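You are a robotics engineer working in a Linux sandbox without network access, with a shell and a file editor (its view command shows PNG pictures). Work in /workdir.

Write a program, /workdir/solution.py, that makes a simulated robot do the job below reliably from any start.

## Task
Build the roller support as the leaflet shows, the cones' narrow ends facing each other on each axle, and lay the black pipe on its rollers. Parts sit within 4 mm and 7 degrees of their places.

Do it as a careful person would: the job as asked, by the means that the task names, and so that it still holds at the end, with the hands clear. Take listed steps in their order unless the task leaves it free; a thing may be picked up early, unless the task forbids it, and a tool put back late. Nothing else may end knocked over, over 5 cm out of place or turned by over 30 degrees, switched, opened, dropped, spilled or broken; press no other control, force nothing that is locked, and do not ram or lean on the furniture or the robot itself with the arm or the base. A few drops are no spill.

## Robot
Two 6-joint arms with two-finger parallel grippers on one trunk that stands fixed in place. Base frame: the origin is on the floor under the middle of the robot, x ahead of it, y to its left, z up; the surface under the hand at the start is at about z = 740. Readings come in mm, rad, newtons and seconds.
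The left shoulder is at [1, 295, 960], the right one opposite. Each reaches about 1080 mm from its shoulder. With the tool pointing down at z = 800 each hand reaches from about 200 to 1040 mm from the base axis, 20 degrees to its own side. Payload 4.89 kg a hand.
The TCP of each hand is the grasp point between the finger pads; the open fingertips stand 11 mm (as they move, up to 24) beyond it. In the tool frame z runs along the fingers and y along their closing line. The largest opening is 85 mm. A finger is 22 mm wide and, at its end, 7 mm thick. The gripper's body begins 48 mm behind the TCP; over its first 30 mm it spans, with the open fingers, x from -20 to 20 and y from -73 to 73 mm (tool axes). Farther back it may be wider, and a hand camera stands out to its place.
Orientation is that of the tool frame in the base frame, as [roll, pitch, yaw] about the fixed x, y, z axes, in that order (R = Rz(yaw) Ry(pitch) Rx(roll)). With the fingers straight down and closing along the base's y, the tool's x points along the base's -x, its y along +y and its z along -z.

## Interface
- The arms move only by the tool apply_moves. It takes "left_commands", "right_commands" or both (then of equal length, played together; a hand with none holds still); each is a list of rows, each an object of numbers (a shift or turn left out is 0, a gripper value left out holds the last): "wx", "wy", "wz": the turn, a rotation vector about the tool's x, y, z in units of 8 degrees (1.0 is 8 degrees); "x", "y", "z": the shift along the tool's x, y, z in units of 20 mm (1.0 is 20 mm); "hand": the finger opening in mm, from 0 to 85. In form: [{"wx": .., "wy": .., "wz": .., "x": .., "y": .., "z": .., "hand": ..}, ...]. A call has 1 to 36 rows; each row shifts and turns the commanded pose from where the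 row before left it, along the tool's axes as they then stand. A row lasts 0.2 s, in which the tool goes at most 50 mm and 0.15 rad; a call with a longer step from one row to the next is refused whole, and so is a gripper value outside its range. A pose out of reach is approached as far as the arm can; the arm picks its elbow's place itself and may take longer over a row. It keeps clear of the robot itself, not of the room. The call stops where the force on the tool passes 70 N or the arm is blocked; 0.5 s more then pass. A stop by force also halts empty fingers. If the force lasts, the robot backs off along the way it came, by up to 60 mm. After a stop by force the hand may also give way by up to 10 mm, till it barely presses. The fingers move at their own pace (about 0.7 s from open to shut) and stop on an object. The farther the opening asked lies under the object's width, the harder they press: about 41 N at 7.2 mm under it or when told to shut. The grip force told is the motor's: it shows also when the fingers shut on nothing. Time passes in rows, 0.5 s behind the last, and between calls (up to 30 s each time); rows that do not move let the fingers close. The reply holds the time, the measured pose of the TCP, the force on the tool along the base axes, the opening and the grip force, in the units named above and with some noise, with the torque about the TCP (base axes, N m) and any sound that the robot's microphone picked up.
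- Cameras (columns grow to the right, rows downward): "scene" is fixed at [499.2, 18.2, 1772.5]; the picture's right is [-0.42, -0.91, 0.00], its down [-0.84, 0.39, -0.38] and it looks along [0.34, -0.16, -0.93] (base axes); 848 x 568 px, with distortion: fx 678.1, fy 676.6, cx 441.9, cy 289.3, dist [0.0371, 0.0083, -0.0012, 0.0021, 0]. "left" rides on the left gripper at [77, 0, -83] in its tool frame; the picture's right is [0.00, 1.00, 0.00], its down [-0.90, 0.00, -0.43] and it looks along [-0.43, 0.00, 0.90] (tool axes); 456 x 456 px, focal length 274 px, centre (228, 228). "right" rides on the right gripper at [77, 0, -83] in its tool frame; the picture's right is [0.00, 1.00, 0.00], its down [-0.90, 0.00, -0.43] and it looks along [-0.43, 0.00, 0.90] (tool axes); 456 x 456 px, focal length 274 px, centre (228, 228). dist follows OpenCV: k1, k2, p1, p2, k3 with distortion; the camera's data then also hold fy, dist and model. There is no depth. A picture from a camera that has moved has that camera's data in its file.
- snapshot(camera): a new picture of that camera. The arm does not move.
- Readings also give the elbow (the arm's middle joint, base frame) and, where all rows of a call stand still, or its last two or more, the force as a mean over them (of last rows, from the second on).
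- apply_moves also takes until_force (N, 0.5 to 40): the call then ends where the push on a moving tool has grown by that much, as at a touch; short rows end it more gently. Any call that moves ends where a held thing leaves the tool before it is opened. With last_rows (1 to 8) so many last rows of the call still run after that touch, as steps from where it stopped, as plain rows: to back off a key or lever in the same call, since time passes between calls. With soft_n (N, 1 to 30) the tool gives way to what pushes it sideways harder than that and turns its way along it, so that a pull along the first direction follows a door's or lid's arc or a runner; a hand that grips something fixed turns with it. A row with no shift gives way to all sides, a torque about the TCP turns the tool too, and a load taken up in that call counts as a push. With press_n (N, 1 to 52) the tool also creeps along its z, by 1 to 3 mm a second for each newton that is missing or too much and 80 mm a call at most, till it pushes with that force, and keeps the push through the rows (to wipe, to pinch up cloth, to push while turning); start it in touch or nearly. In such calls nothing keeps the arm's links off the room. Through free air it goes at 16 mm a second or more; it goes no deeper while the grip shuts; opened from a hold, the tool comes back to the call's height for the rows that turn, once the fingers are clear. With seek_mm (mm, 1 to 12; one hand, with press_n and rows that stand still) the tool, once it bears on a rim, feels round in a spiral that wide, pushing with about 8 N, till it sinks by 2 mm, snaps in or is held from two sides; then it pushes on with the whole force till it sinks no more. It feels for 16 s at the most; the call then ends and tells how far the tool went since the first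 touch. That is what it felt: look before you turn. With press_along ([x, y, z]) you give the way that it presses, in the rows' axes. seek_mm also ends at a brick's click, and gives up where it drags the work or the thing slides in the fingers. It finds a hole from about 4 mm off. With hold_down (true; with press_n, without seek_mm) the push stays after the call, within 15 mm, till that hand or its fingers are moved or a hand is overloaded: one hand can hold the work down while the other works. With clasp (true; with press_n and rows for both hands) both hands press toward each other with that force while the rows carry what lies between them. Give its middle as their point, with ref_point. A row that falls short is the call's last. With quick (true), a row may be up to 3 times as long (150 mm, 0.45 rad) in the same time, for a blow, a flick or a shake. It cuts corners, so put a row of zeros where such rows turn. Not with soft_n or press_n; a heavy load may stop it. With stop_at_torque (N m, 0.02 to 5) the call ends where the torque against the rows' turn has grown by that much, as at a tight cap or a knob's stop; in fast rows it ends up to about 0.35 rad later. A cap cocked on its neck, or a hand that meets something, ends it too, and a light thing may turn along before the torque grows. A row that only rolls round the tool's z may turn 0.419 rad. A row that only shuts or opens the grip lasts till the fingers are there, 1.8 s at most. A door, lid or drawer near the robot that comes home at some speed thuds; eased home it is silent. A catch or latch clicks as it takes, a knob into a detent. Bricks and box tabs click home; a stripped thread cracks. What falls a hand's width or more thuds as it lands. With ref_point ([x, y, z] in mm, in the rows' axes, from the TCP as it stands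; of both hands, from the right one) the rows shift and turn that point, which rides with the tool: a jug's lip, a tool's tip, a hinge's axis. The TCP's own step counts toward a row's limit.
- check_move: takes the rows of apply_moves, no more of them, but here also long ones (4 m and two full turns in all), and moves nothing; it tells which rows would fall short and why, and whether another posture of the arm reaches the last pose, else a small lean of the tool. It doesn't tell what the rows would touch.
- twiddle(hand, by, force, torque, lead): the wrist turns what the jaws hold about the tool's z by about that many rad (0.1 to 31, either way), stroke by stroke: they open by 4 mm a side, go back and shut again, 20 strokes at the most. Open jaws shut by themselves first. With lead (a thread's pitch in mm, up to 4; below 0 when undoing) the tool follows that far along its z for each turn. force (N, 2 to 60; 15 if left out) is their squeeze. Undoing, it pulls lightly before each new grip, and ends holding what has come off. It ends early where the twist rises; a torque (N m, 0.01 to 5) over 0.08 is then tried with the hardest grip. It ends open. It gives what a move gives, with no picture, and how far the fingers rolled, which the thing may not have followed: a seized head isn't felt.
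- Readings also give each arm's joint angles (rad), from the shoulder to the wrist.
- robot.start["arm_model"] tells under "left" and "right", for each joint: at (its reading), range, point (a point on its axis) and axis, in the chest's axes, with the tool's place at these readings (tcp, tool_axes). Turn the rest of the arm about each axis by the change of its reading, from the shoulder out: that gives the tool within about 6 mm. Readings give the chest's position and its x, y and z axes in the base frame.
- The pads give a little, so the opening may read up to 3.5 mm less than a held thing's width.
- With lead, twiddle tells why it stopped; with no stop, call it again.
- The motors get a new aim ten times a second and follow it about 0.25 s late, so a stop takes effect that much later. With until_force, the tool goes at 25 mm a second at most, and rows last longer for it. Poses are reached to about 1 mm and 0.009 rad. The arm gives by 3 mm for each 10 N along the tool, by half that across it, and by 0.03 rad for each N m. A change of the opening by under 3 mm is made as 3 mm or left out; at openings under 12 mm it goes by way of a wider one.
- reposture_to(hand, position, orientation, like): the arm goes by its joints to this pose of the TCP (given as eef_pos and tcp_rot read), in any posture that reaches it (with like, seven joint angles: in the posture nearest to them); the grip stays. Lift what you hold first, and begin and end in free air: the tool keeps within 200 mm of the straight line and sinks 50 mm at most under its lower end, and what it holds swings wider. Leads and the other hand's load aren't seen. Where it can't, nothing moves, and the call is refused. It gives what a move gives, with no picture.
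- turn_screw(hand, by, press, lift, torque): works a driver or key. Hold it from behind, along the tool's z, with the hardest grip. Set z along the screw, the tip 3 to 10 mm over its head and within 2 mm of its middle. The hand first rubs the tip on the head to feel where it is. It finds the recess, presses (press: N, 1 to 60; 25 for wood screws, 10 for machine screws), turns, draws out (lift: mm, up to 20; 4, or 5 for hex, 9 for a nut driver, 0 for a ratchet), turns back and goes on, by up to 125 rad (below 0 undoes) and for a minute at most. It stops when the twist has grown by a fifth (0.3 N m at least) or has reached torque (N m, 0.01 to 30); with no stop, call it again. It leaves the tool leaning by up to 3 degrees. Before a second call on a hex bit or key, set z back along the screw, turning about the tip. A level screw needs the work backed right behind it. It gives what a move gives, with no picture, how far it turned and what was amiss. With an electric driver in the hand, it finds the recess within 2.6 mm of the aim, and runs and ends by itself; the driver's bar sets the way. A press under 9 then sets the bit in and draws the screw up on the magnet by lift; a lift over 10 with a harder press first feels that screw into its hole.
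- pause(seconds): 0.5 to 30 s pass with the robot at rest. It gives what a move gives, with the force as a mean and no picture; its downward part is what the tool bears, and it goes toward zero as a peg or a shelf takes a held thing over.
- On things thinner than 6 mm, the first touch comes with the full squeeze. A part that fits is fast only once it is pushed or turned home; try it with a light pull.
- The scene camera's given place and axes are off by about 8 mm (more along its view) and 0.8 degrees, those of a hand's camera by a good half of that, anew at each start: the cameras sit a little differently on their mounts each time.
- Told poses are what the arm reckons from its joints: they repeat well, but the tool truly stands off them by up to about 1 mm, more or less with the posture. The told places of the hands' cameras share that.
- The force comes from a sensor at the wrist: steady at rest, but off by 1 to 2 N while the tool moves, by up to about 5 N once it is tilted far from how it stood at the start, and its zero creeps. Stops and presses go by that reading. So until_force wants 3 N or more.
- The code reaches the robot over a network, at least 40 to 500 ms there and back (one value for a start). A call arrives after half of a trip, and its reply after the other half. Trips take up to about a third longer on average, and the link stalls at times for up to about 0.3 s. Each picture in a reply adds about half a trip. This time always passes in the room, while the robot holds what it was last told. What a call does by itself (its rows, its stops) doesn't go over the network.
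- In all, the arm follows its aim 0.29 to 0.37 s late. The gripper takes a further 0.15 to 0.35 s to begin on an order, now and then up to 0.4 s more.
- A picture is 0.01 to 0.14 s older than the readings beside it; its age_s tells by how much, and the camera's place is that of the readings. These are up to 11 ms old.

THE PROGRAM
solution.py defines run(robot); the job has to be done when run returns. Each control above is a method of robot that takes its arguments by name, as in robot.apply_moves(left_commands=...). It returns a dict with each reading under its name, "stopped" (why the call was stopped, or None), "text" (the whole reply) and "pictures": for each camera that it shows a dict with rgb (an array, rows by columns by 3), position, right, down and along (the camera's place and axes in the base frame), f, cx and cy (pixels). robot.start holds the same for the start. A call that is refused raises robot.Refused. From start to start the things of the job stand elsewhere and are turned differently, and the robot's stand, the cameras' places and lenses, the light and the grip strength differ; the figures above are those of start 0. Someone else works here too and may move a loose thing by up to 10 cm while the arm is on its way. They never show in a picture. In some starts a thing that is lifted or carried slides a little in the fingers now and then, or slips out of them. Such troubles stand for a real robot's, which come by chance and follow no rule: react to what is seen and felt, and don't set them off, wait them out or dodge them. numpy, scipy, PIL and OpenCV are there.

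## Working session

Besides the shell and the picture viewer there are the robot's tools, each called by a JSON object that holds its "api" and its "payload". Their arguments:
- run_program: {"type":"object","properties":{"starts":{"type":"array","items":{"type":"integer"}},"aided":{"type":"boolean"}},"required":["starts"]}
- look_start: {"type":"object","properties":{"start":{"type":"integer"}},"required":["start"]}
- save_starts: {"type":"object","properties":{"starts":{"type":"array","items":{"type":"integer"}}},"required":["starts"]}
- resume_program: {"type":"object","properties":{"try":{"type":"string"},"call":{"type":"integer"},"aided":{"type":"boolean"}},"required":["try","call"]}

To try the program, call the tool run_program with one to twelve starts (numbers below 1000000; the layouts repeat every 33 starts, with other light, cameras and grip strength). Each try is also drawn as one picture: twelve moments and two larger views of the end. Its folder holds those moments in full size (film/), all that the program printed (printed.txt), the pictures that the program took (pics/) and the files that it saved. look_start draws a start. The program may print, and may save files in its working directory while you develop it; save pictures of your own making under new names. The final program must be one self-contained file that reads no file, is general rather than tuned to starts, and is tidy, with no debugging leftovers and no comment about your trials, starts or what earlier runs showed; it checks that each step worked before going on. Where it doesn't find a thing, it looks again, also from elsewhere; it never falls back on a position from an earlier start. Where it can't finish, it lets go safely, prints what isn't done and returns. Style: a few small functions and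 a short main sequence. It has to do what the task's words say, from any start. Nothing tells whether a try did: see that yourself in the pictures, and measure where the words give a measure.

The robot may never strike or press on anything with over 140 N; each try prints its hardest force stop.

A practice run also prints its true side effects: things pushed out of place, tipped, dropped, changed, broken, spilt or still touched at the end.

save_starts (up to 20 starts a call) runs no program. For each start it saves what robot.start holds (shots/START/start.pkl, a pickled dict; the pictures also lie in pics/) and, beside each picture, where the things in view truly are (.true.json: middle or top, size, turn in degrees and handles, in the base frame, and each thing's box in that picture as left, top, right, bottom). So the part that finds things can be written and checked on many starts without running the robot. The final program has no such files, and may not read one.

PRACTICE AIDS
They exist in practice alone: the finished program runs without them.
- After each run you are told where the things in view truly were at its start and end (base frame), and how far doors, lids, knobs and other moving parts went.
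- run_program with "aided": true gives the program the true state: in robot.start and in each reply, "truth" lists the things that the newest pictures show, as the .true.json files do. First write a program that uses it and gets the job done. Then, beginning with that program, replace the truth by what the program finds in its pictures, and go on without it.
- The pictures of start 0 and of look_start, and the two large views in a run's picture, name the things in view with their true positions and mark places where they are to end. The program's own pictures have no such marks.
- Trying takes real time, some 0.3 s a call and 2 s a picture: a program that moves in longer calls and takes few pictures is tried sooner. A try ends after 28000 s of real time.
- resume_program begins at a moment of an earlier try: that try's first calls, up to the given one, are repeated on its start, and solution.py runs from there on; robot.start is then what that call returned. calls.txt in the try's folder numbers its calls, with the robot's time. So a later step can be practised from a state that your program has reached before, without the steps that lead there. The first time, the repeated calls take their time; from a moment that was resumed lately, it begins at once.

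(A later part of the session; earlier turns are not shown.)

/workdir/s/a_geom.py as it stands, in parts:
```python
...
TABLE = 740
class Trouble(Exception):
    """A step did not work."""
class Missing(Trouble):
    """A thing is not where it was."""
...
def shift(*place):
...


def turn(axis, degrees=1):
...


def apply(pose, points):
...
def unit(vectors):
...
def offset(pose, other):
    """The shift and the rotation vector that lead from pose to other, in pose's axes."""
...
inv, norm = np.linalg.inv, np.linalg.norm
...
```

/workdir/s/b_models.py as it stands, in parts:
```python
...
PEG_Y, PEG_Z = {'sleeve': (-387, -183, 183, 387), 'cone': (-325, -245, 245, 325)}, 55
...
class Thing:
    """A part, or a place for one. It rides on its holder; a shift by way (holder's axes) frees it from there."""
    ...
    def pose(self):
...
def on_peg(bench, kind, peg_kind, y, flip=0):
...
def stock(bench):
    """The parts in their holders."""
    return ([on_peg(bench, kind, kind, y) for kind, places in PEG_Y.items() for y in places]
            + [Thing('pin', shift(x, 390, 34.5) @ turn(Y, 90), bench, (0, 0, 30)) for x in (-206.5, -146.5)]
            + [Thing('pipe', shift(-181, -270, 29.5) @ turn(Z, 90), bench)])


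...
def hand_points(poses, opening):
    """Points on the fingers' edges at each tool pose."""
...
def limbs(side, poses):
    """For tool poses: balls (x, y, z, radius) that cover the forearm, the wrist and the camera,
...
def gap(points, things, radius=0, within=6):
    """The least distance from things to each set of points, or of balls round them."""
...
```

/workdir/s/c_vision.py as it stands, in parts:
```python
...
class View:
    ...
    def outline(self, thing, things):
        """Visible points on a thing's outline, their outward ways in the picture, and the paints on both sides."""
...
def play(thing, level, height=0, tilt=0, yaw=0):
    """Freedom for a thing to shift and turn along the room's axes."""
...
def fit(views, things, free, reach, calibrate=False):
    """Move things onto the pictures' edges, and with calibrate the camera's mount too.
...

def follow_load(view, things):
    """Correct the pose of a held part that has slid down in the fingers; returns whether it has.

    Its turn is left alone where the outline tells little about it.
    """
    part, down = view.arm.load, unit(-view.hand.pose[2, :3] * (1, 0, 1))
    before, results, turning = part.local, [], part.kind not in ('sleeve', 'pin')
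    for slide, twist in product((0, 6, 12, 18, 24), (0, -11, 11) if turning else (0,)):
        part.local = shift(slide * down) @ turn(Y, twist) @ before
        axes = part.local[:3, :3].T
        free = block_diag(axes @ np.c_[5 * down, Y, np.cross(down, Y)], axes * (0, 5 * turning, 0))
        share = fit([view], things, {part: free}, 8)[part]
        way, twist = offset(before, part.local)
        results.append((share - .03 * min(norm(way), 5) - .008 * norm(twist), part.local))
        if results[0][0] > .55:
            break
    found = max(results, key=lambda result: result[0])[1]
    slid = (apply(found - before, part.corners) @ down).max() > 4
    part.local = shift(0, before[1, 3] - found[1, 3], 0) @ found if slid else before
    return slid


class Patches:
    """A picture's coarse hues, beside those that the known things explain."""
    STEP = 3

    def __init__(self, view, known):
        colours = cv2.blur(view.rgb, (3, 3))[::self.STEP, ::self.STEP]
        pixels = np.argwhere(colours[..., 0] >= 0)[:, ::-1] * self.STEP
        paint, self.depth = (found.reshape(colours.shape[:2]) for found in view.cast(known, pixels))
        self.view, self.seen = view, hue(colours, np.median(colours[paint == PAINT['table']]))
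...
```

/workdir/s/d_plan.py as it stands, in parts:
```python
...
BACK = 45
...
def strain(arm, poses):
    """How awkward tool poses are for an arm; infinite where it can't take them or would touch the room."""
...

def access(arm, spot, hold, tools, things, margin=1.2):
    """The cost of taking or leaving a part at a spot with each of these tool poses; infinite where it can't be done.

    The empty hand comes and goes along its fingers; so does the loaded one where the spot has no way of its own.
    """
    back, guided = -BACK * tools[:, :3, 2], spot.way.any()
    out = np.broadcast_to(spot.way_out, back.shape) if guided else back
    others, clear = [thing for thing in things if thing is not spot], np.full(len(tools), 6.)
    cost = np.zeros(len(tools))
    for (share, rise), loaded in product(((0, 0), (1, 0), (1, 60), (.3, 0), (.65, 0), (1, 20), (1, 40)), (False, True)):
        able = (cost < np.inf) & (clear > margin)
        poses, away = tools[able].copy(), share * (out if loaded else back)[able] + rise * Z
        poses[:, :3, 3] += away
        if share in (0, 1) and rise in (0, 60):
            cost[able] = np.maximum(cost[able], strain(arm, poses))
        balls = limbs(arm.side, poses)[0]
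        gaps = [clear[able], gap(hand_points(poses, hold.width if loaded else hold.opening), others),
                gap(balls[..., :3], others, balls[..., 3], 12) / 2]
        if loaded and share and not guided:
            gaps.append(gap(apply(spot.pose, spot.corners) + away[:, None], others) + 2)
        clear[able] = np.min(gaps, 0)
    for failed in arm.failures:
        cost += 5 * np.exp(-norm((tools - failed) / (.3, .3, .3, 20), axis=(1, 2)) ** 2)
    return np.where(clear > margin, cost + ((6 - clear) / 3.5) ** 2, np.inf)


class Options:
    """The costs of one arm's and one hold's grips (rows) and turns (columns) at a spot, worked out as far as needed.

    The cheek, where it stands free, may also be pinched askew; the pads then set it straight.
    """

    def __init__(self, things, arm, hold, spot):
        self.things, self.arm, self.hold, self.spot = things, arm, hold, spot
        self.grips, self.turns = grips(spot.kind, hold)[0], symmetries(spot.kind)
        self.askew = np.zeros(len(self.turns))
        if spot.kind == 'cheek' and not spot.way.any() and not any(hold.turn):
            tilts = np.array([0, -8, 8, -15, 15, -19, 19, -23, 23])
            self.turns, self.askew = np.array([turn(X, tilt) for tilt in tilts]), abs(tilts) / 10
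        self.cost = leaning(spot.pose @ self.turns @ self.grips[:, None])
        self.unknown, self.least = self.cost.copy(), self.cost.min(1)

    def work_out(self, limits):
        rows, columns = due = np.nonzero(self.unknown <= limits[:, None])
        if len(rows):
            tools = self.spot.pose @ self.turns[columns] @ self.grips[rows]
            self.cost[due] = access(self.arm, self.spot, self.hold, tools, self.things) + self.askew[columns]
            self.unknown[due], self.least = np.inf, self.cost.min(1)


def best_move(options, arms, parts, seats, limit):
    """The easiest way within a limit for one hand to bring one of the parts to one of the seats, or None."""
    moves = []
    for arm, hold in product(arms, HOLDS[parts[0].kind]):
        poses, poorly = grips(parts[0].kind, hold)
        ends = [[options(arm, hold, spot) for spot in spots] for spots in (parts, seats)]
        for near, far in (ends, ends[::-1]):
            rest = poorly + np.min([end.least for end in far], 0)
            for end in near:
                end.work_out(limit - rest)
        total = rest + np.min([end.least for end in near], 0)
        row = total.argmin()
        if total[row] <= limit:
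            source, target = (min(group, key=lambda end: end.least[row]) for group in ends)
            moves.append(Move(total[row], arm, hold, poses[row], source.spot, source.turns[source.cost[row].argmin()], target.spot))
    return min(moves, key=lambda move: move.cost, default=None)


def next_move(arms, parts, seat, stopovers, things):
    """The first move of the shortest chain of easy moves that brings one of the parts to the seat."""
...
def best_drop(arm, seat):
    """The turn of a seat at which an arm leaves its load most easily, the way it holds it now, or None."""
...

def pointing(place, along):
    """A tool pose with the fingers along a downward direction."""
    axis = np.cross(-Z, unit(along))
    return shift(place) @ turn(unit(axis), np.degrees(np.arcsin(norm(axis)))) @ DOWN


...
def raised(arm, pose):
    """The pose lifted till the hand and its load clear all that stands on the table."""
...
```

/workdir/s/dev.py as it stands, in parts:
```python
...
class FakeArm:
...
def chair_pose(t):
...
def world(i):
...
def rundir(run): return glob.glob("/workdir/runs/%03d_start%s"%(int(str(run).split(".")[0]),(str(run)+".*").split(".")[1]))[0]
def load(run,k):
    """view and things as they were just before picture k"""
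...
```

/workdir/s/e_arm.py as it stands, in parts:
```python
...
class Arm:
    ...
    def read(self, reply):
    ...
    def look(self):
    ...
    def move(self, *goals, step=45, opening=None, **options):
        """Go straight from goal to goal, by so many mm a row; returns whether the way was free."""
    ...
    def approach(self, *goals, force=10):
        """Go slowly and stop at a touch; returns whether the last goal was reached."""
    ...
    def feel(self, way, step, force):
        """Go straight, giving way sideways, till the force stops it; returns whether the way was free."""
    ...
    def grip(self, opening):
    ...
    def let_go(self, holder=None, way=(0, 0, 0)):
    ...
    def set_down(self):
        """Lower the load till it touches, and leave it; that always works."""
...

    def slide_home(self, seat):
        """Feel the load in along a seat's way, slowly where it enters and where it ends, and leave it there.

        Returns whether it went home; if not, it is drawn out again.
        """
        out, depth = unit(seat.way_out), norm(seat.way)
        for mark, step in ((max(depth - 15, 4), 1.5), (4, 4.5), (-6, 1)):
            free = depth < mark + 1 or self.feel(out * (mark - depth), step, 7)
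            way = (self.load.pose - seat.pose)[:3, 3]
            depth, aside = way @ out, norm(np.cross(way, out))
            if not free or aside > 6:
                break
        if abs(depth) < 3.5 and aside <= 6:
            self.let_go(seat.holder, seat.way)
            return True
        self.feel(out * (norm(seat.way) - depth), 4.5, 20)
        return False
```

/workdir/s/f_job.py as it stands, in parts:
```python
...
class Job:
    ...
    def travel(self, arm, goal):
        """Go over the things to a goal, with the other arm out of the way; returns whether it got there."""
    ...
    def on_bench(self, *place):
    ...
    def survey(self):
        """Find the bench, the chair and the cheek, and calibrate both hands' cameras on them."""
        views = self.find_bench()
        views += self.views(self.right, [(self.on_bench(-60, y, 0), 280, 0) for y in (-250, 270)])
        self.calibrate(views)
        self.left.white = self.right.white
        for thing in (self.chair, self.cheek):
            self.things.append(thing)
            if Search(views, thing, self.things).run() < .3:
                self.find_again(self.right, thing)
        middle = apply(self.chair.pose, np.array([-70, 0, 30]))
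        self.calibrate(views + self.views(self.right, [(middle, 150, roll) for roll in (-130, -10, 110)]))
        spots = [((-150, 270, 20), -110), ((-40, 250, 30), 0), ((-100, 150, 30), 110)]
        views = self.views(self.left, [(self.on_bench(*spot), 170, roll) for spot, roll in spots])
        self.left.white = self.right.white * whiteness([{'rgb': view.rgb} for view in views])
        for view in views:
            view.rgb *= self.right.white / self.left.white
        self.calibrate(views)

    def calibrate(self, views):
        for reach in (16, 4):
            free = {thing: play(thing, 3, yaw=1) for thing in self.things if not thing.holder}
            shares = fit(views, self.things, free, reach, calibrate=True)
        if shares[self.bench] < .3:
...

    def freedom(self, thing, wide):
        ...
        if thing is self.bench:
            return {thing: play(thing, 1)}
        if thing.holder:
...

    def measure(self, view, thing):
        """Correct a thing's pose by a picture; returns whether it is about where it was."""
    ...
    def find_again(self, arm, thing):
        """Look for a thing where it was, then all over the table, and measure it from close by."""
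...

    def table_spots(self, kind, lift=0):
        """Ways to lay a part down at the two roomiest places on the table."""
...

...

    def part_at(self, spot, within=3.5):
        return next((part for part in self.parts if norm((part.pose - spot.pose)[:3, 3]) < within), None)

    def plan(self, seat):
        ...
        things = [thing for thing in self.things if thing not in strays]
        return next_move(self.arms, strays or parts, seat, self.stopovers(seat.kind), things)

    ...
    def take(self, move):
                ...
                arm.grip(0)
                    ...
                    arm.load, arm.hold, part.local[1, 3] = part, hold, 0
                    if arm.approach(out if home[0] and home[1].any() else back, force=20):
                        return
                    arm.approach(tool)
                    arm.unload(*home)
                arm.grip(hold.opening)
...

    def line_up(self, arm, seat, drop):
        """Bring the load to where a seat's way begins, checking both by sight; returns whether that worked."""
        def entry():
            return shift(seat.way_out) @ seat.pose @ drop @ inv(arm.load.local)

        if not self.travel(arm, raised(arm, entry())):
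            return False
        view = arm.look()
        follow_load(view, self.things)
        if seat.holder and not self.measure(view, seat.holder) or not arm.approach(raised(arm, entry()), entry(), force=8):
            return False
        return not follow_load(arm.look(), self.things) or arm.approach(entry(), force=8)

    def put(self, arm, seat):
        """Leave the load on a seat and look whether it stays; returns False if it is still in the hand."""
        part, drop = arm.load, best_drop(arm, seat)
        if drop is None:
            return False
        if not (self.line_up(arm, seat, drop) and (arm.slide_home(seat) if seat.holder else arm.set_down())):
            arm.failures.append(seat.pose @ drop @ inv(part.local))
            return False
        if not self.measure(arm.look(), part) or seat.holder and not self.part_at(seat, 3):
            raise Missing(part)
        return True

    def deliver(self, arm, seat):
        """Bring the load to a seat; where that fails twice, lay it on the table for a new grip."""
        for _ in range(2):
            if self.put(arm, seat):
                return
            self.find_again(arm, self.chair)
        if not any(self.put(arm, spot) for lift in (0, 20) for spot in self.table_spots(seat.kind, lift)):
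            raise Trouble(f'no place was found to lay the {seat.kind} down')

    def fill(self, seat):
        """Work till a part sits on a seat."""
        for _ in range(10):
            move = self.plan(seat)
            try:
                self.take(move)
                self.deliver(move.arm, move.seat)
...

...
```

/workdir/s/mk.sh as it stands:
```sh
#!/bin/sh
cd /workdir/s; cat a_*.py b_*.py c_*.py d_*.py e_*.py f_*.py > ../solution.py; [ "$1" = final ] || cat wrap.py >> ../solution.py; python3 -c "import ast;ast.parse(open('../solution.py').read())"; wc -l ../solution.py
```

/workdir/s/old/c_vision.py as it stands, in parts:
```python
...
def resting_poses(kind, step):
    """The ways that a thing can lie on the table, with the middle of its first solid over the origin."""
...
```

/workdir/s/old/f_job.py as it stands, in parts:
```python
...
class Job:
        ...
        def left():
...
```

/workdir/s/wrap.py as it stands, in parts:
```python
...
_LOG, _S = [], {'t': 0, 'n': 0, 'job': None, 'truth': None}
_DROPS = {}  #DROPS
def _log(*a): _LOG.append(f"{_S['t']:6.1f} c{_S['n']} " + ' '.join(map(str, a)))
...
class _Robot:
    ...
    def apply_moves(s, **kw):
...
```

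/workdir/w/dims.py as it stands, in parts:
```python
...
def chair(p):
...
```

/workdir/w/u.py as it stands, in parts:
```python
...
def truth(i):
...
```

View /workdir/w/m0.png

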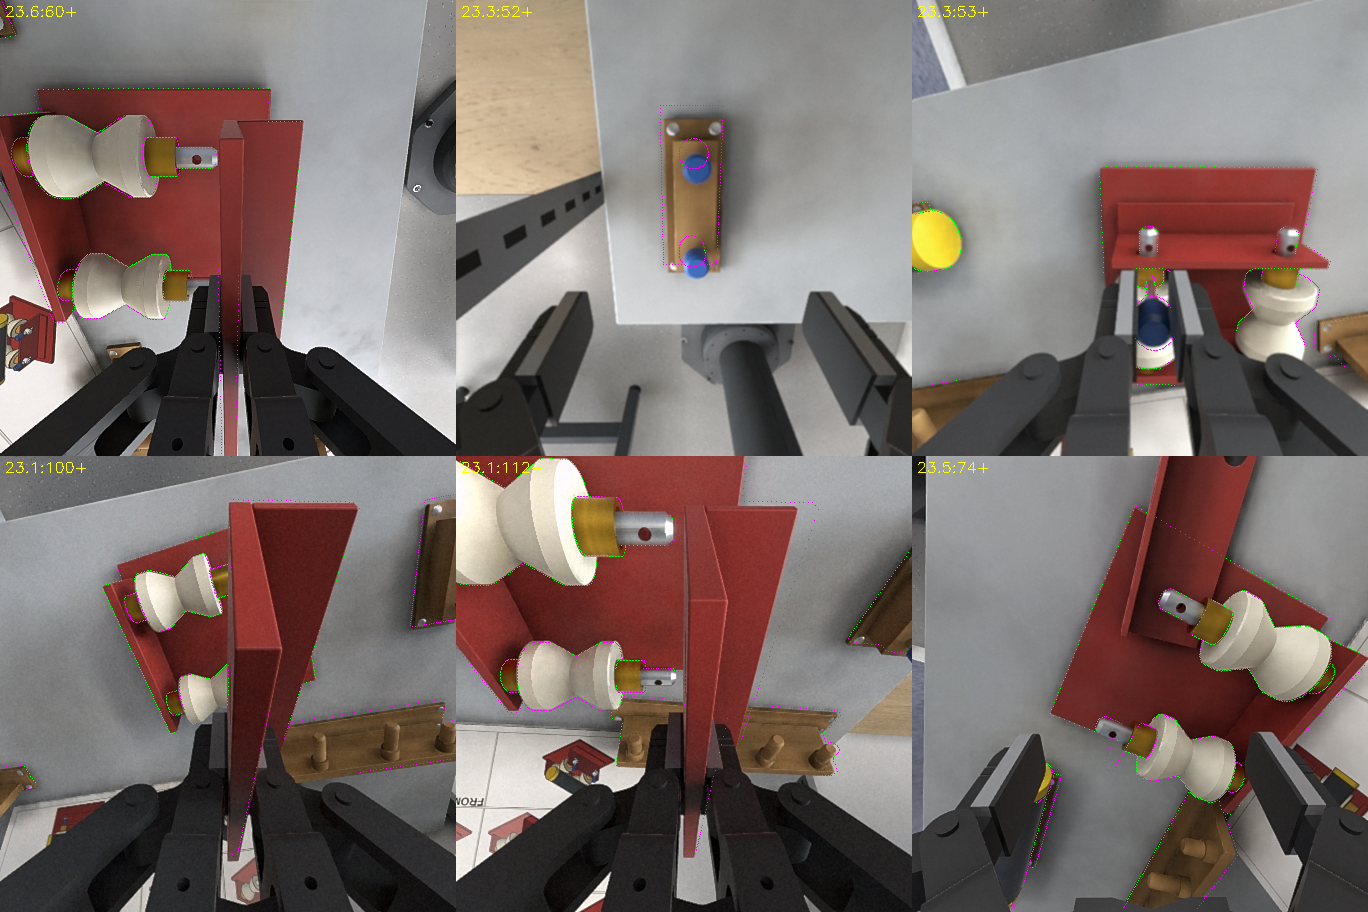

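```bash
cd /workdir/s; head -9 ../runs/023_start3/log.txt | cut -c1-330; cat > t15.py <<'E'
exec(open('/workdir/s/dev.py').read())
for run in sys.argv[1:]:
    b=world(int(run.split('.')[1])%33)[0];o=[]
    for f in sorted(glob.glob(rundir(run)+'/v_*.pkl'))[9:60:4]:
        d=pickle.load(open(f,'rb'));L=d['state']['things'][0][1];w,t=offset(b.pose,L);o.append(f'{w[0]:.1f},{w[1]:.1f},{t[2]:.1f}')
    print(run,' '.join(o))
E
python3 t15.py 23.1 23.2 23.3 23.5 23.6 23.7 19.3; grep -n "see p" ../runs/023_start3/log.txt | grep -v chair | cut -c1-150 | head -20
```

```text
   6.0 c3   search p0 bench 0.90 [894.4 -183.4 751.3 0 0 0] None  1.0s
  14.4 c7   fit p2 bench 0.90 [2.7 -1.4 0 0 0 0.4]  mount [-1.5 -1.1 9.5 0.6 0.1 -0.3]
  14.4 c7   fit p2 bench 0.91 [0.1 -0.7 0 0 0 0]  mount [-2.1 -1.1 9.6 0.6 0.1 -0.2]
  14.4 c7   search p2 chair 0.82 [863.4 -160.1 740.0 0 0 -11.8] None err[1.0 4.0 0.5] tilt0/0 2.9s
  14.4 c7   search p2 cheek 0.89 [703.5 42.3 785.0 0 0 -31.3] None err[-0.2 3.2 0.5] tilt0/0 2.9s
  38.7 c13   fit p5 bench 0.89 [-0.4 -3.8 0 0 0 -0.2]  | chair 0.85 [-0.2 -3.6 0 0 0 -0.2] err[0.2 0.7 0.5] tilt0/0 | cheek 0.96 [1.5 -2.4 0 0 0 -0.2] err[-0.1 0.4 0.5] tilt0/0 mount [-5.6 -2.8 9.4 0.4 0.1 -0.1]
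  38.7 c13   fit p5 bench 0.89 [0 0 0 0 0 0]  | chair 0.85 [0 0 0 0 0 0] err[0.2 0.7 0.5] tilt0/0 | cheek 0.96 [0 0 0 0 0 0] err[0 0.3 0.5] tilt0/0 mount [-5.6 -2.8 9.4 0.4 0 -0.1]
  62.3 c20   fit p8 bench 0.91 [-0.4 -1.0 0 0 0 -0.6]  | chair 0.84 [0 -1.0 0 0 0 -0.6] err[0.1 0.4 0.5] tilt0/0 | cheek 0.96 [1.2 1.7 0 0 0 -0.6] err[2.0 1.1 0.5] tilt0/0 mount [-0.1 -0.7 -7.6 0.7 0.2 0.5]
  62.3 c20   fit p8 bench 0.91 [-0.8 -0.3 0 0 0 -0.2]  | chair 0.84 [-0.6 -0.3 0 0 0 -0.2] err[-0.5 0.5 0.5] tilt0/0 | cheek 0.96 [-0.1 0.3 0 0 0 -0.2] err[2.1 1.3 0.5] tilt0/0 mount [0.1 -0.6 -7.6 0.7 0.1 0.7]
23.1 1.7,-0.5,0.5 -0.4,-0.1,0.5 0.8,-0.8,0.5 -3.2,-0.1,0.5 -3.2,-0.1,0.5 -3.5,0.3,0.5 1.4,-1.3,0.5 2.7,-0.9,0.5 2.5,-0.5,0.5 2.0,-0.5,0.5 2.0,-0.5,0.5 -1.8,-0.1,0.5 -2.8,-0.1,0.5
23.2 0.2,-0.0,-0.2 1.6,0.1,-0.2 -0.2,-0.8,-0.2 2.0,-0.1,-0.2 2.1,-0.2,-0.2 0.6,0.6,-0.2 -0.1,-0.5,-0.2 1.8,-0.3,-0.2 -0.2,-0.5,-0.2 -0.2,-0.5,-0.2 -0.2,-0.5,-0.2 -0.2,-0.5,-0.2 -0.2,-0.5,-0.2
23.3 0.0,-0.6,-0.7 3.4,0.3,-0.7 3.1,0.7,-0.7 4.4,0.9,-0.7 4.5,1.2,-0.7 4.2,0.5,-0.7 3.9,0.4,-0.7 4.8,0.5,-0.7 4.6,0.6,-0.7 4.6,0.6,-0.7 4.6,0.6,-0.7 3.8,-1.5,-0.7 3.8,-1.5,-0.7
23.5 2.4,1.0,0.2 -0.5,0.3,0.2 1.0,-0.3,0.2 -0.6,0.0,0.2 -0.8,0.3,0.2 1.1,-0.1,0.2 3.2,1.4,0.2 -0.2,0.4,0.2 -0.2,0.4,0.2 -0.2,0.4,0.2 -0.2,0.4,0.2 -0.2,0.4,0.2 1.6,-0.1,0.2
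23.6 2.2,1.6,0.2 -1.0,0.4,0.2 0.9,-0.7,0.2 -0.9,0.2,0.2 -1.1,0.4,0.2 1.7,0.2,0.2 1.7,0.2,0.2 2.6,0.9,0.2 1.8,-0.0,0.2 1.8,-0.0,0.2 1.8,-0.0,0.2 -0.5,0.4,0.2 1.0,0.2,0.2
23.7 0.7,0.9,0.0 0.4,0.4,0.0 0.4,0.4,0.0 0.4,0.4,0.0 0.5,0.8,0.0 0.6,0.4,0.0 0.7,0.3,0.0 0.5,0.7,0.0 0.7,0.7,0.0 0.8,0.1,0.0 1.0,1.3,0.0 1.1,0.9,0.0 1.1,0.9,0.0
19.3 0.1,-0.9,-0.6 3.6,0.5,-0.6 -1.1,0.9,-0.6 -0.8,0.5,-0.6 -0.5,0.7,-0.6 -2.5,0.5,-0.6 -3.1,0.4,-0.6
11:  77.6 c23   see p9 sleeve 0.75[-0.4 0 0 0 0 0.1] 0.75[-0.1 -0.1 -0.5 -1.0 -0.2 2.1] -> err[0.4 0.4 0.4] tilt90/90 
17: 115.0 c38   see p12 sleeve 0.42[0 0 0 0 0 0] 0.50[0.2 -0.4 -0.7 0.7 0.2 1.7] -> err[-0.6 1.2 0.7] tilt90/90 
19: 120.3 c40   see p13 sleeve 0.59[-4.4 0 0 0 0 0.1] 0.62[0.3 0.1 -0.3 -0.6 -2.5 3.1] -> err[0.2 0.8 0.4] tilt90/90 
25: 156.4 c55   see p16 sleeve 0.52[-0.1 -0.1 0 0 0 0] 0.59[1.1 0.1 -0.5 0.3 0.1 -1.0] -> err[-1.2 0.8 1.2] tilt90/89 
27: 160.5 c57   see p17 cone 0.69[-1.1 0 0.1 0 0 0.1] 0.75[-1.6 -0.3 1.3 -0.8 -1.4 0.7] -> err[0 1.0 0.5] tilt90/90 
33: 200.4 c73   see p20 cone 0.93[-0.1 -0.1 0.1 0 0 0.1] 0.92[0 -0.1 1.5 -0.7 -0.9 0.6] -> err[-0.3 1.7 0.9] tilt90/90 
35: 204.3 c75   see p21 cone 0.70[-0.7 -0.1 0.1 0 0 0] 0.75[-1.1 -0.5 1.5 0.2 -1.8 0.8] -> err[-0.3 1.3 0.5] tilt90/90 
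41: 247.0 c91   see p24 cone 0.92[0 0 0 0 -0.2 0.2] 0.91[1.4 -1.0 0.7 0.1 -2.2 -0.1] -> err[-0.8 1.5 0.9] tilt90/91 
43: 256.2 c93   see p25 cone 0.15[0.2 0 0 0 0 0] 0.57[-5.6 -0.3 -0.1 -0.1 0.3 0.4] -> err[-0.1 0.4 0.3] tilt90/90 
49: 293.6 c108   see p28 cone 0.91[-0.4 -0.3 0.1 0 -0.2 0] 0.91[-0.6 -0.4 0.1 -0.7 -0.9 0.2] -> err[-0.4 0.7 1.5] tilt90/90 
51: 302.1 c110   see p29 cone 0.11[0.4 -0.1 0 0 0 0] 0.49[-6.4 -0.4 0.3 -0.6 -0.6 0.7] -> err[-0.3 0.3 0.7] tilt90/89 
57: 339.0 c125   see p32 cone 0.86[-0.3 0.2 0 0 -0.2 0] 0.86[-0.8 1.3 0.1 -0.9 -1.8 -0.2] -> err[-0.6 1.5 1.9] tilt90/90 
59: 345.6 c127   see p33 sleeve 0.73[0.6 0 0 0 0 0] 0.75[1.0 -0.2 -0.7 0.3 -0.6 0.3] -> err[0.4 0.6 0.4] tilt90/90 
65: 384.5 c143   see p36 sleeve 0.48[-0.7 -0.1 0 0 0 0] 0.75[0.5 0 -1.6 0.8 1.3 1.0] -> err[-0.2 1.0 -0.7] tilt90/91 
67: 391.2 c145   see p37 sleeve 0.26[-1.2 0.1 0 0 0 0] 0.71[-6.6 0.5 -1.4 -0.8 -0.3 1.8] -> err[0.9 1.2 -1.0] tilt90/90 
73: 428.4 c161   see p40 sleeve 0.84[-0.8 0.1 -0.1 0 0 0] 0.80[0.2 0.2 -1.3 1.2 0.2 0.6] -> err[0.2 1.2 -0.9] tilt90/90 
75: 432.6 c163   see p41 cheek 0.30[0 -0.8 0 0 0 -0.1] 0.93[-1.6 -1.9 0 0 0 0.9] -> err[-0.4 0.7 0.5] tilt0/0 
88: 520.0 c194   see p51 cheek 0.74[0 0.3 0 0 0 -0.1] 0.78[-0.1 0.3 -0.1 0.2 0.9 -0.1] -> err[-0.8 1.1 0.3] tilt0/0 
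90: 529.4 c196   see p52 pin 0.11[-0.2 0 0 0 0 0] 0.68[-6.3 -0.1 -2.9 0 -3.3 0] -> err[4.3 0.8 6.8] tilt180/177 
```

```bash
cd /workdir/s; cat > t16.py <<'E'
# left camera calibration variants, judged on later left views
exec(open('/workdir/s/dev.py').read())
for run in sys.argv[1:]:
    v6,T=load(run,6);views=[load(run,k)[0] for k in (6,7,8)];white=load(run,9)[0].arms['left'].white
    later=[]
    for f in sorted(glob.glob(rundir(run)+'/v_*.pkl'))[9:]:
        d=pickle.load(open(f,'rb'))
        if d['cam']=='left': later.append(int(f[-7:-4]))
    later=later[::max(1,len(later)//8)];truth=world(int(run.split('.')[1])%33)[0]
    base=[t.local for t in T];out=''
    for lv,yaw in ((3,1),(1,0),(.2,0),(.01,0)):
        arm=FakeArm()
        for t,b in zip(T,base): t.local=b
        for v in views: v.rgb=v.rgb*v.arm.white/white;v.arm=arm;arm.white=white
        for reach in (16,4): fit(views,T,{t:play(t,lv,yaw=yaw) for t in T if not t.holder},reach,True)
        E=[]
        for k in later:
            v,U=load(run,k);v.arm.mount=arm.mount;U[0].local=T[0].local
            for t in U:
                if t.kind not in('bench','chair'): continue
                tr=[x for x in v.d['truth'] if x['name']=='roller chair']
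                if t.kind=='chair' and not tr: continue
                ref=truth.pose if t.kind=='bench' else chair_pose(tr[0])
                if t.kind=='chair': t.local=ref
                pts=v.outline(t,U)[0]
                if len(pts)<60: continue
                s=fit([v],U,{t:play(t,3,yaw=.2*(t.kind=='chair'))},6)[t];c=pts.mean(0)
                if s>.4: E.append(norm((apply(t.pose@inv(ref),c)-c)[:2]))
        out+=f' | {np.mean(E):.2f} max {np.max(E):.2f} m{arm.mount[:3,3].round(1)}'
    print(run,len(E),out,flush=True)
E
python3 t16.py 23.1 23.2 23.5 23.6 23.7 19.0 19.4 2>&1 | cut -c1-230
```

```text
23.1 16  | 1.57 max 3.28 m[-4.7  1.2  4.2] | 1.23 max 2.44 m[-4.3  1.4  4.3] | 1.16 max 2.06 m[-3.9  1.8  4. ] | 1.55 max 2.97 m[-3.9  0.9  3.1]
23.2 15  | 1.03 max 2.21 m[ 3.6  4.3 -3.7] | 0.97 max 1.94 m[ 3.5  4.3 -3.7] | 0.94 max 1.86 m[ 3.4  4.2 -3.7] | 0.89 max 1.77 m[ 3.2  4.2 -3.6]
23.5 13  | 1.97 max 3.03 m[ 1.6 -0.8  6.2] | 1.83 max 2.99 m[ 1.8 -0.7  6.3] | 1.78 max 3.06 m[ 1.3 -1.2  6.5] | 2.16 max 3.68 m[ 0.5 -3.1  8.5]
23.6 4  | 2.06 max 2.24 m[-2.9  3.5 -4.5] | 2.12 max 2.31 m[-2.7  3.5 -4.5] | 2.14 max 2.34 m[-2.7  3.4 -4.4] | 2.06 max 2.48 m[-0.4  0.9 -4.5]
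23.7 18  | 1.05 max 1.92 m[-4.3  3.6 -1.4] | 1.00 max 1.93 m[-4.2  3.7 -1.4] | 0.96 max 1.84 m[-4.3  3.6 -1.3] | 0.87 max 1.60 m[-4.8  3.3 -1.2]
19.0 11  | 1.98 max 4.04 m[-0.  -0.4 -2. ] | 1.70 max 2.70 m[-0.3 -0.7 -2.1] | 1.74 max 2.83 m[-1.3 -1.3 -1.3] | 2.09 max 3.77 m[-4.1 -5.4 -0.4]
19.4 15  | 1.38 max 2.72 m[ 1.9  0.6 -6.5] | 1.39 max 2.78 m[ 1.9  0.6 -6.5] | 1.46 max 2.70 m[ 1.7  0.4 -6.3] | 1.64 max 2.77 m[ 1.7 -0.4 -5.6]
```

```bash
cd /workdir/s; python3 - <<'E'
def sub(f,*pairs):
    s=open(f).read()
    for a,b in pairs:
        assert s.count(a)==1,(f,a,s.count(a))
        s=s.replace(a,b)
    open(f,'w').write(s)
def between(f,a,b,new):
    s=open(f).read();i=s.index(a);j=s.index(b,i) if b else len(s);open(f,'w').write(s[:i]+new+s[j:])
open('/workdir/s/ed.py','w').write('''def sub(f,*pairs):
    s=open(f).read()
    for a,b in pairs:
        assert s.count(a)==1,(f,a,s.count(a))
        s=s.replace(a,b)
    open(f,'w').write(s)
def between(f,a,b,new):
    s=open(f).read();i=s.index(a);j=s.index(b,i) if b else len(s);open(f,'w').write(s[:i]+new+s[j:])
''')
between('e_arm.py','    def slide_home',None,'''    def slide_home(self, seat):
        """Feel the load in along a seat's way, slowly where it enters and where it ends, and leave it there.

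        Returns whether it went well on; if not, it is drawn out again.
        """
        out, length, stops = unit(seat.way_out), norm(seat.way), 0
        depth = length
        for _ in range(6):
            mark, step = next(leg for leg in ((length - 15, 1), (4, 4.5), (-10, 1)) if depth > leg[0] + 1)
            free = self.feel(out * (mark - depth), step, 8)
            way = (self.load.pose - seat.pose)[:3, 3]
            depth, astray, stops = way @ out, norm(np.cross(way, out)) > 6, stops + (not free)
            if astray or stops == 3 or depth < (-8 if free else 3):
                break
        if free or astray or depth > length / 2:
            self.feel(out * (length - depth), 4.5, 20)
            return False
        self.let_go(seat.holder, seat.way)
        return True


''')
between('c_vision.py','def follow_load','class Patches','''def follow_load(view, things):
    """Correct the pose of a held part that has slid down in the fingers; returns whether it has.

    Its turn is left alone where the outline tells little about it.
    """
    part, down = view.arm.load, unit(-view.hand.pose[2, :3] * (1, 0, 1))
    before, turning = part.local, part.kind not in ('sleeve', 'pin')

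    def rate(slide, twist, freedom):
        part.local = shift(slide * down) @ turn(Y, twist) @ before
        axes = part.local[:3, :3].T
        free = block_diag(axes @ np.c_[freedom * down, Y, np.cross(down, Y)], axes * (0, freedom * turning, 0))
        share = fit([view], things, {part: free}, 8)[part]
        return share - .005 * norm(offset(before, part.local)[1]), part.local

    kept, found = rate(0, 0, .1)[0], before
    if kept < .55:
        starts = product((0, 6, 12, 18, 24), (0, -11, 11) if turning else (0,))
        share, pose = max((rate(*start, 5) for start in starts), key=lambda result: result[0])
        if share > kept + .2 and norm(apply(pose - before, part.corners), axis=1).max() > 4:
            found = shift(0, before[1, 3] - pose[1, 3], 0) @ pose
    part.local = found
    return found is not before


''')
sub('f_job.py',
("""        self.calibrate(views)
        self.left.white = self.right.white
""","""        self.calibrate(views, 3, 1)
        self.left.white = self.right.white
"""),
("""        middle = apply(self.chair.pose, np.array([-70, 0, 30]))
        self.calibrate(views + self.views(self.right, [(middle, 150, roll) for roll in (-130, -10, 110)]))
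        spots = [((-150, 270, 20), -110), ((-40, 250, 30), 0), ((-100, 150, 30), 110)]
        views = self.views(self.left, [(self.on_bench(*spot), 170, roll) for spot, roll in spots])
""","""        close = [(apply(self.chair.pose, np.array([-70, 0, 30])), 150, roll) for roll in (-130, -10, 110)]
        self.calibrate(views + self.views(self.right, close), 3, 1)
        spots = [((-150, 270, 20), -110), ((-40, 250, 30), 0), ((-100, 150, 30), 110)]
        views = self.views(self.left, [(self.on_bench(*spot), 170, roll) for spot, roll in spots] + close[::-1])
"""),
("""        self.calibrate(views)

    def calibrate(self, views):
""","""        self.calibrate(views, 1, 0)

    def calibrate(self, views, level, yaw):
"""),
("play(thing, 3, yaw=1) for thing in self.things","play(thing, level, yaw=yaw) for thing in self.things"),
("return {thing: play(thing, 1)}","return {thing: play(thing, 3 if wide else 1)}"))
between('f_job.py','    def table_spots','    def part_at','''    def free_places(self, kind):
        """The two roomiest places on the table."""
        standing = [thing for thing in self.things if thing is not self.room and thing.holder not in self.arms]
        places = apply(self.bench.pose, np.array(list(product(range(-220, -60, 20), range(-340, 341, 20), [3]))))
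        space = gap(places[:, None], standing, within=110 if kind in ('cheek', 'pipe') else 70) - .03 * abs(places[:, 1])
        first = places[space.argmax()]
        return first[:2], places[np.argmax(space - 100 * (norm(places - first, axis=1) < 200)), :2]

    def stopovers(self, kind):
        """Free pegs and places on the table to leave a part for a new grip."""
        pegs = [(peg, y) for peg, places in PEG_Y.items() for y in places if kind in (peg, 'sleeve')]
        spots = [on_peg(self.bench, kind, *peg, flip) for peg in pegs for flip in (0, 180)[:1 + (kind == 'cone')]]
        lying = product(self.free_places(kind), resting_poses(kind, 60 if kind == 'cheek' else 90))
        return ([spot for spot in spots if not self.part_at(spot, 30)]
                + [Thing(kind, shift(place, 0) @ pose, way=12 * Z) for place, pose in lying])

''')
between('f_job.py','    def line_up','    def fill','''    def line_up(self, arm, seat, drop):
        """Bring the load to where a seat's way begins, checking both by sight; returns whether that worked."""
        if not self.travel(arm, raised(arm, entry(arm, seat, drop))):
            return False
        view = arm.look()
        follow_load(view, self.things)
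        if seat.holder and not self.measure(view, seat.holder) and seat.holder is self.chair:
            return False
        arm.approach(raised(arm, entry(arm, seat, drop)), entry(arm, seat, drop))
        follow_load(arm.look(), self.things)
        return True

    def insert(self, arm, seat, drop):
        """Leave the load on a seat, trying a little to each side that the camera judges poorly; returns whether it went."""
        part, local = arm.load, arm.load.local
        unsure = unit(np.cross(arm.pose[:3, :3].T @ unit(seat.way_out), Y) + .1 * Z)
        for error in (0, 2.5, -2.5, 5, -5):
            part.local = shift(error * unsure) @ local
            if not arm.approach(entry(arm, seat, drop)):
                break
            if arm.slide_home(seat) if seat.holder else arm.set_down():
                return True
        part.local = local
        return False

    def put(self, arm, seat):
        """Bring the load to a seat and look whether it stays there; returns False if it is still in the hand."""
        part, drop = arm.load, best_drop(arm, seat)
        if drop is None:
            return False
        if not (self.line_up(arm, seat, drop) and self.insert(arm, seat, drop)):
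            arm.failures.append(seat.pose @ drop @ inv(part.local))
            return False
        if not self.measure(arm.look(), part) or seat.holder and not self.part_at(seat, 3):
            raise Missing(part)
        return True

    def deliver(self, arm, seat):
        """Bring the load to a seat; where that fails twice, lay it on the table for a new grip."""
        for _ in range(2):
            if self.put(arm, seat):
                return
            self.find_again(arm, self.chair)
        tilt = shift(-seat.pose[:3, 3]) @ seat.pose
        for place, yaw in product(self.free_places(seat.kind), range(0, 360, 45)):
            if self.put(arm, Thing(seat.kind, shift(place, TABLE + 60) @ turn(Z, yaw) @ tilt, way=12 * Z)):
                return
        raise Trouble(f'no place was found to lay the {seat.kind} down')

''')
sub('d_plan.py',("def pointing(",'''def entry(arm, seat, drop):
    """The tool pose at which the load stands at the beginning of a seat's way."""
    return shift(seat.way_out) @ seat.pose @ drop @ inv(arm.load.local)


def pointing('''))
E
./mk.sh; sed -n '/^1125.0/,$p' ../runs/023_start1/log.txt | cut -c1-200; grep -n "PLAN cheek" ../runs/023_start1/log.txt | tail -1;  sed -n '/PLAN cheek/,$p' ../runs/023_start5/log.txt | grep -v "search.*chair" | cut -c1-185 | sed -n '8,22p'
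```

```text
1228 ../solution.py
1125.0 c373   search p122 chair 0.49 [748.3 -51.3 740.0 0 0 -83.5] None err[0 -0.9 0.5] tilt0/0 4.9s
1125.0 c373  TROUBLE travel False
1125.0 c373  TROUBLE line_up False
1136.7 c375   held p123 cheek 0.87[0.5 0.2 -9.7 0 -5.6 0] 1 SLID [0 -5.6 0] [2.4 0 9.4] err[-0.1 -0.3 -3.4] tilt3/6
1138.1 c376  TROUBLE approach False
1138.1 c376  TROUBLE line_up False
1138.1 c376  TROUBLE in deliver Trouble no place was found to lay the cheek down
132: 903.9 c308 PLAN cheek left cost 1.7 hold 0 from [812.2 -180.2 781.1] to [736.6 47.6 795.7] held [0 0 -2.0] axis [-0.9 0 0.4] 0.9s
 728.9 c255   see p75 cheek 0.70[0 0 0 0 0 0] 0.85[3.2 0.4 0.1 0 0 0] -> err[-0.5 4.3 -1.8] tilt91/90 
 740.2 c259  TROUBLE approach False
 743.0 c260  TROUBLE approach False
 744.5 c261  TROUBLE in take Missing the cheek is not where it was
 813.7 c283   search p85 cheek 0.84 [802.6 -71.6 751.6 61.5 76.4 68.4] None err[0.1 0.5 -0.4] tilt91/90 7.2s
 813.7 c283 PLAN cheek right cost 7.6 hold 6 from [802.6 -71.6 751.6] to [669.6 112.7 815.0] held [39.0 42.5 59.6] axis [0.8 0 0.6] 13.8s
 837.5 c285   see p86 cheek 0.91[-0.3 0 0 0 0 0] 0.91[-0.5 -0.1 0 0 -0.1 0] -> err[0.1 0.2 -0.4] tilt91/90 
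 849.1 c289  TROUBLE approach False
 851.8 c290  TROUBLE approach False
 854.1 c291  TROUBLE in take Missing the cheek is not where it was
 964.4 c323   search p101 cheek 0.49 [803.7 -49.8 750.0 62.0 77.9 68.5] None err[-2.5 22.1 -1.6] tilt92/92 7.2s
 964.4 c323 PLAN cheek right cost 8.4 hold 5 from [803.7 -49.8 750.0] to [669.5 132.7 815.0] held [-25.0 42.5 12.6] axis [0.6 0 0.8] 13.3s
 988.2 c325   see p102 cheek 0.40[0 0 0.4 0 0 0] 0.40[0 0 0.6 0 0.2 0] -> err[-2.1 22.1 -1.6] tilt92/92 
1008.1 c331   held p103 cheek 0.05[-0.3 0 0 0 0 -0.3] 15  err[-12.3 -56.8 1.6] tilt90/90
1013.5 c333   held p104 cheek 0.05[-0.2 0 0 0 0 -0.2] 15  err[-12.0 -56.9 1.7] tilt90/90
```

```bash
cd /workdir; sed -n '254,262p' runs/023_start5/calls.txt; cat > solution.py <<'E'
def run(robot):
    print(robot.start['text'][:900])
    r=robot.apply_moves(right_commands=[{'x':0}]*3); print(r['text'][:700])
E
ls runs/023_start5 | grep -v "^v_"
```

```text
254 728.9 s apply_moves
255 728.9 s snapshot
256 730.7 s apply_moves
257 736.0 s apply_moves
258 737.5 s apply_moves
259 740.2 s apply_moves
260 743.0 s apply_moves
261 744.5 s apply_moves
262 746.1 s apply_moves
calls.txt
end.pkl
film
film.png
log.txt
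pics
printed.txt
solution.py
```

{"api": "resume_program", "payload": {"try": "023_start5", "call": 259, "aided": true}}

```text
start 5: the program ran to its end; ended at 742 s after 1 calls; force stops 0; side effects: rs cheek is still touched; picture: runs/024_start5/film.png
truly, at the start (base frame, mm): roller chair middle [817.0, -172.0, 774.0], turned -97.0 degrees; spacer sleeve middle [888.0, 247.0, 794.0], turned -90.0 degrees; cone roller middle [881.0, 185.0, 794.0], turned -90.0 degrees; cone roller middle [881.0, 105.0, 794.0], turned -90.0 degrees; spacer sleeve middle [888.0, 43.0, 794.0], turned -90.0 degrees; linch pin middle [690.0, 250.0, 774.0], turned -90.0 degrees; spacer sleeve middle [888.0, -323.0, 794.0], turned -90.0 degrees; cone roller middle [881.0, -385.0, 794.0], turned -90.0 degrees; cone roller middle [881.0, -465.0, 794.0], turned -90.0 degrees; spacer sleeve middle [888.0, -527.0, 794.0], turned -90.0 degrees; linch pin middle [750.0, 250.0, 774.0], turned -90.0 degrees; front cheek middle [647.0, -41.0, 769.0], turned -96.0 degrees; heating pipe middle [716.0, -410.0, 770.0], turned -180.0 degrees
truly, at the end (base frame, mm): roller chair middle [817.0, -172.0, 774.0], turned -97.0 degrees; spacer sleeve middle [809.0, -121.0, 794.0], turned -96.0 degrees; cone roller middle [834.0, -124.0, 795.0], turned 85.0 degrees; cone roller middle [822.0, -223.0, 794.0], turned 83.0 degrees; spacer sleeve middle [888.0, -131.0, 794.0], turned -97.0 degrees; linch pin middle [690.0, 250.0, 774.0], turned -90.0 degrees; spacer sleeve middle [875.0, -230.0, 794.0], turned -97.0 degrees; cone roller middle [852.0, -227.0, 794.0], turned -97.0 degrees; cone roller middle [864.0, -128.0, 795.0], turned -97.0 degrees; spacer sleeve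 middle [798.0, -220.0, 794.0], turned 83.0 degrees; linch pin middle [750.0, 250.0, 774.0], turned -90.0 degrees; front cheek middle [785.0, -104.0, 794.0], turned -85.0 degrees; leaflet middle [1042.0, -140.0, 873.0], turned -90.0 degrees
time_s: 740.2
left_eef_pos: [399.6, 339.8, 1000.2]
left_tcp_rot: [-3.14, 0.0, -3.14]
left_force: [1.1, 0.5, 1.0]
left_ft_torque: [-0.05, 0.17, 0.01]
left_grip_width: 85.1
left_grasp_force: 0.2
left_joint angles: [-0.164, -0.368, 0.0, 2.234, 1.866, 1.569, -0.162]
left_elbow: [-90.1, 388.0, 1356.9]
right_eef_pos: [762.0, -161.7, 807.8]
right_tcp_rot: [3.129, 0.792, -1.492]
right_force: [-4.9, -0.3, -3.9]
right_ft_torque: [0.1, 0.46, 0.32]
right_grip_width: 4.0
right_grasp_force: 18.6
right_joint angles: [-0.066, 0.829, 0.0, 1.443, 2.11, 0.792, -1.787]
right_elbow: [373.0, -434.1, 1247.1]
right joints allow a turn about the tool's z of: [4.712, -1.222]
chest position: [-0.2, 0.0, 959.9]
chest axes: [[1.0, 0.0, 0.0001], [0.0, 1.0, 0.0], [-0.0001, 0.0, 1.0]]
time_s: 741.5
left_eef_pos: [399.6, 339.8, 1000.2]
left_tcp_rot: [-3.14, 0.0, -3.14]
left_force: [0.7, 0.6, 1.0]
left_mean force: [0.95, 0.58, 0.86]
left_ft_torque: [-0.08, 0.11, 0.01]
left_grip_width: 85.1
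left_grasp_force: 0.0
left_joint angles: [-0.164, -0.368, 0.0, 2.234, 1.866, 1.569, -0.162]
left_elbow: [-90.1, 388.0, 1356.9]
right_eef_pos: [762.1, -162.1, 807.9]
right_tcp_rot: [3.13, 0.791, -1.493]
right_force: [-4.8, -0.8, -3.8]
right_mean force: [-4.81, -0.59, -3.9]
right_ft_torque: [0.08, 0.48, 0.32]
right_grip_width: 4.0
right_grasp_force: 19.1
right_joint angles: [-0.066, 0.829, 0.0, 1.443, 2.112, 0.792, -1.785]
right_elbow: [373.0, -434.1, 1247.1]
right joints allow a turn about
```

```bash
cd /workdir/s; python3 - <<'E'
exec(open('ed.py').read())
between('d_plan.py','def access(','    for failed in arm.failures','''def clear_way(part, things):
    """The least level shift after which a loose part can be lifted straight up."""
    grids = [(solid, np.array(list(product(*np.linspace(solid.low, solid.high, 9).T)))) for solid in part.solids]
    inner = [grid[(grid @ solid.normals.T < solid.limits + .1).all(1)] for solid, grid in grids]
    points = apply(part.pose, np.vstack([part.corners, *inner]))
    least = np.where(np.arange(24) < 10, min(gap(points, things), 0) - 1, 2)
    for length, yaw in [(0, 0), *product(range(10, 100, 10), range(0, 360, 30))]:
        way = length * turn(Z, yaw)[:3, 0] + 3 * Z
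        path = np.vstack([np.linspace(0, way, 8), np.linspace(way + 3 * Z, way + 80 * Z, 16)])
        if (gap(points + path[:, None], things) > least).all():
            return way
    return 3 * Z


def access(arm, spot, hold, tools, things, margin=1.2):
    """The cost of taking or leaving a part at a spot with each of these tool poses; infinite where it can't be done.

    The empty hand comes and goes along its fingers, the loaded one along the spot's way.
    """
    back, out = -BACK * tools[:, :3, 2], np.broadcast_to(spot.way_out, (len(tools), 3))
    others, clear = [thing for thing in things if thing is not spot], np.full(len(tools), 6.)
    cost = np.zeros(len(tools))
    for (share, rise), loaded in product(((0, 0), (1, 0), (1, 60), (.3, 0), (.65, 0), (1, 20), (1, 40)), (False, True)):
        able = (cost < np.inf) & (clear > margin)
        poses = tools[able].copy()
        poses[:, :3, 3] += share * (out if loaded else back)[able] + rise * Z
        if share in (0, 1) and rise in (0, 60):
            cost[able] = np.maximum(cost[able], strain(arm, poses))
        balls = limbs(arm.side, poses)[0]
        clear[able] = np.min([clear[able], gap(hand_points(poses, hold.width if loaded else hold.opening), others),
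                              gap(balls[..., :3], others, balls[..., 3], 12) / 2], 0)
''')
sub('d_plan.py',
("""    The cheek, where it stands free, may also be pinched askew; the pads then set it straight.
    \"\"\"

    def __init__(self, things, arm, hold, spot):""","""    A loose cheek may also be pinched askew; the pads then set it straight.
    \"\"\"

    def __init__(self, things, arm, hold, spot, loose_cheek):"""),
("if spot.kind == 'cheek' and not spot.way.any() and not any(hold.turn):","if loose_cheek and not any(hold.turn):"),
("ends = [[options(arm, hold, spot) for spot in spots] for spots in (parts, seats)]",
 "ends = [[options(arm, hold, spot, spots is parts and spot.kind == 'cheek' and not spot.holder) for spot in spots]\n                for spots in (parts, seats)]"))
sub('f_job.py',
("""        return next_move(self.arms, strays""","""        if strays and not strays[0].holder:
            strays[0].way = clear_way(strays[0], things)
        return next_move(self.arms, strays"""),
("""                    if arm.approach(out if home[0] and home[1].any() else back, force=20):
                        return
""","""                    if arm.move(out, raised(arm, out), step=5, until_force=20) or arm.pose[2, 3] > out[2, 3] + 40:
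                        return
"""),
("                    arm.approach(tool)\n","                    arm.approach(out if arm.pose[2, 3] > out[2, 3] + 3 else tool, tool)\n"))
sub('b_models.py',("Thing('pipe', shift(-181, -270, 29.5) @ turn(Z, 90), bench)]","Thing('pipe', shift(-181, -270, 29.5) @ turn(Z, 90), bench, (0, 0, 12))]"))
sub('wrap.py',("_DROPS = {}  #DROPS","_DROPS = {}  #DROPS"))
E
cat > mk.sh <<'E'
#!/bin/sh
# mk.sh [final | drops-dict]
cd /workdir/s; cat a_*.py b_*.py c_*.py d_*.py e_*.py f_*.py > ../solution.py
[ "$1" = final ] || sed "s/^_DROPS = {}  #DROPS/_DROPS = ${1:-{\}}/" wrap.py >> ../solution.py; python3 -c "import ast;ast.parse(open('../solution.py').read())"; wc -l ../solution.py; grep "^_DROPS" ../solution.py
E
./mk.sh; (python3 t3.py 3 20 > /tmp/a.txt &  python3 t3.py 5 13 > /tmp/b.txt; wait); cat /tmp/a.txt /tmp/b.txt
```

```text
1241 ../solution.py
_DROPS = {}
3 38s R:1.9d20 R:2.4d20 R:0.3d20 R:0.1d26 R:1.6d20 R:2.6d20 R:2.5d20 R:6.6d7 R:0.2d26 R:2.8d11 R:3.5d11 R:1.0d20
20 171s R:1.9d20 R:2.4d20 R:0.3d20 R:0.1d26 R:1.6d20 R:2.5d20 R:2.5d20 R:6.6d7 L:12.6d7 R:2.8d11 R:3.5d11 R:1.0d20
5 69s R:1.9d20 R:2.7d20 R:0.3d20 R:0.1d26 R:2.5d15 L:5.0d15 R:2.6d20 R:8.2d7>peg>R:2.1d26 R:0.2d26 R:3.3d11 L:3.8d7 R:1.0d20
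13 33s R:1.9d20 L:2.6d20 R:0.3d20 R:0.1d26 L:0.6d20 L:1.1d26 R:3.2d20 L:6.8d7 R:0.2d26 L:2.9d11 L:2.5d11 R:1.0d20
```

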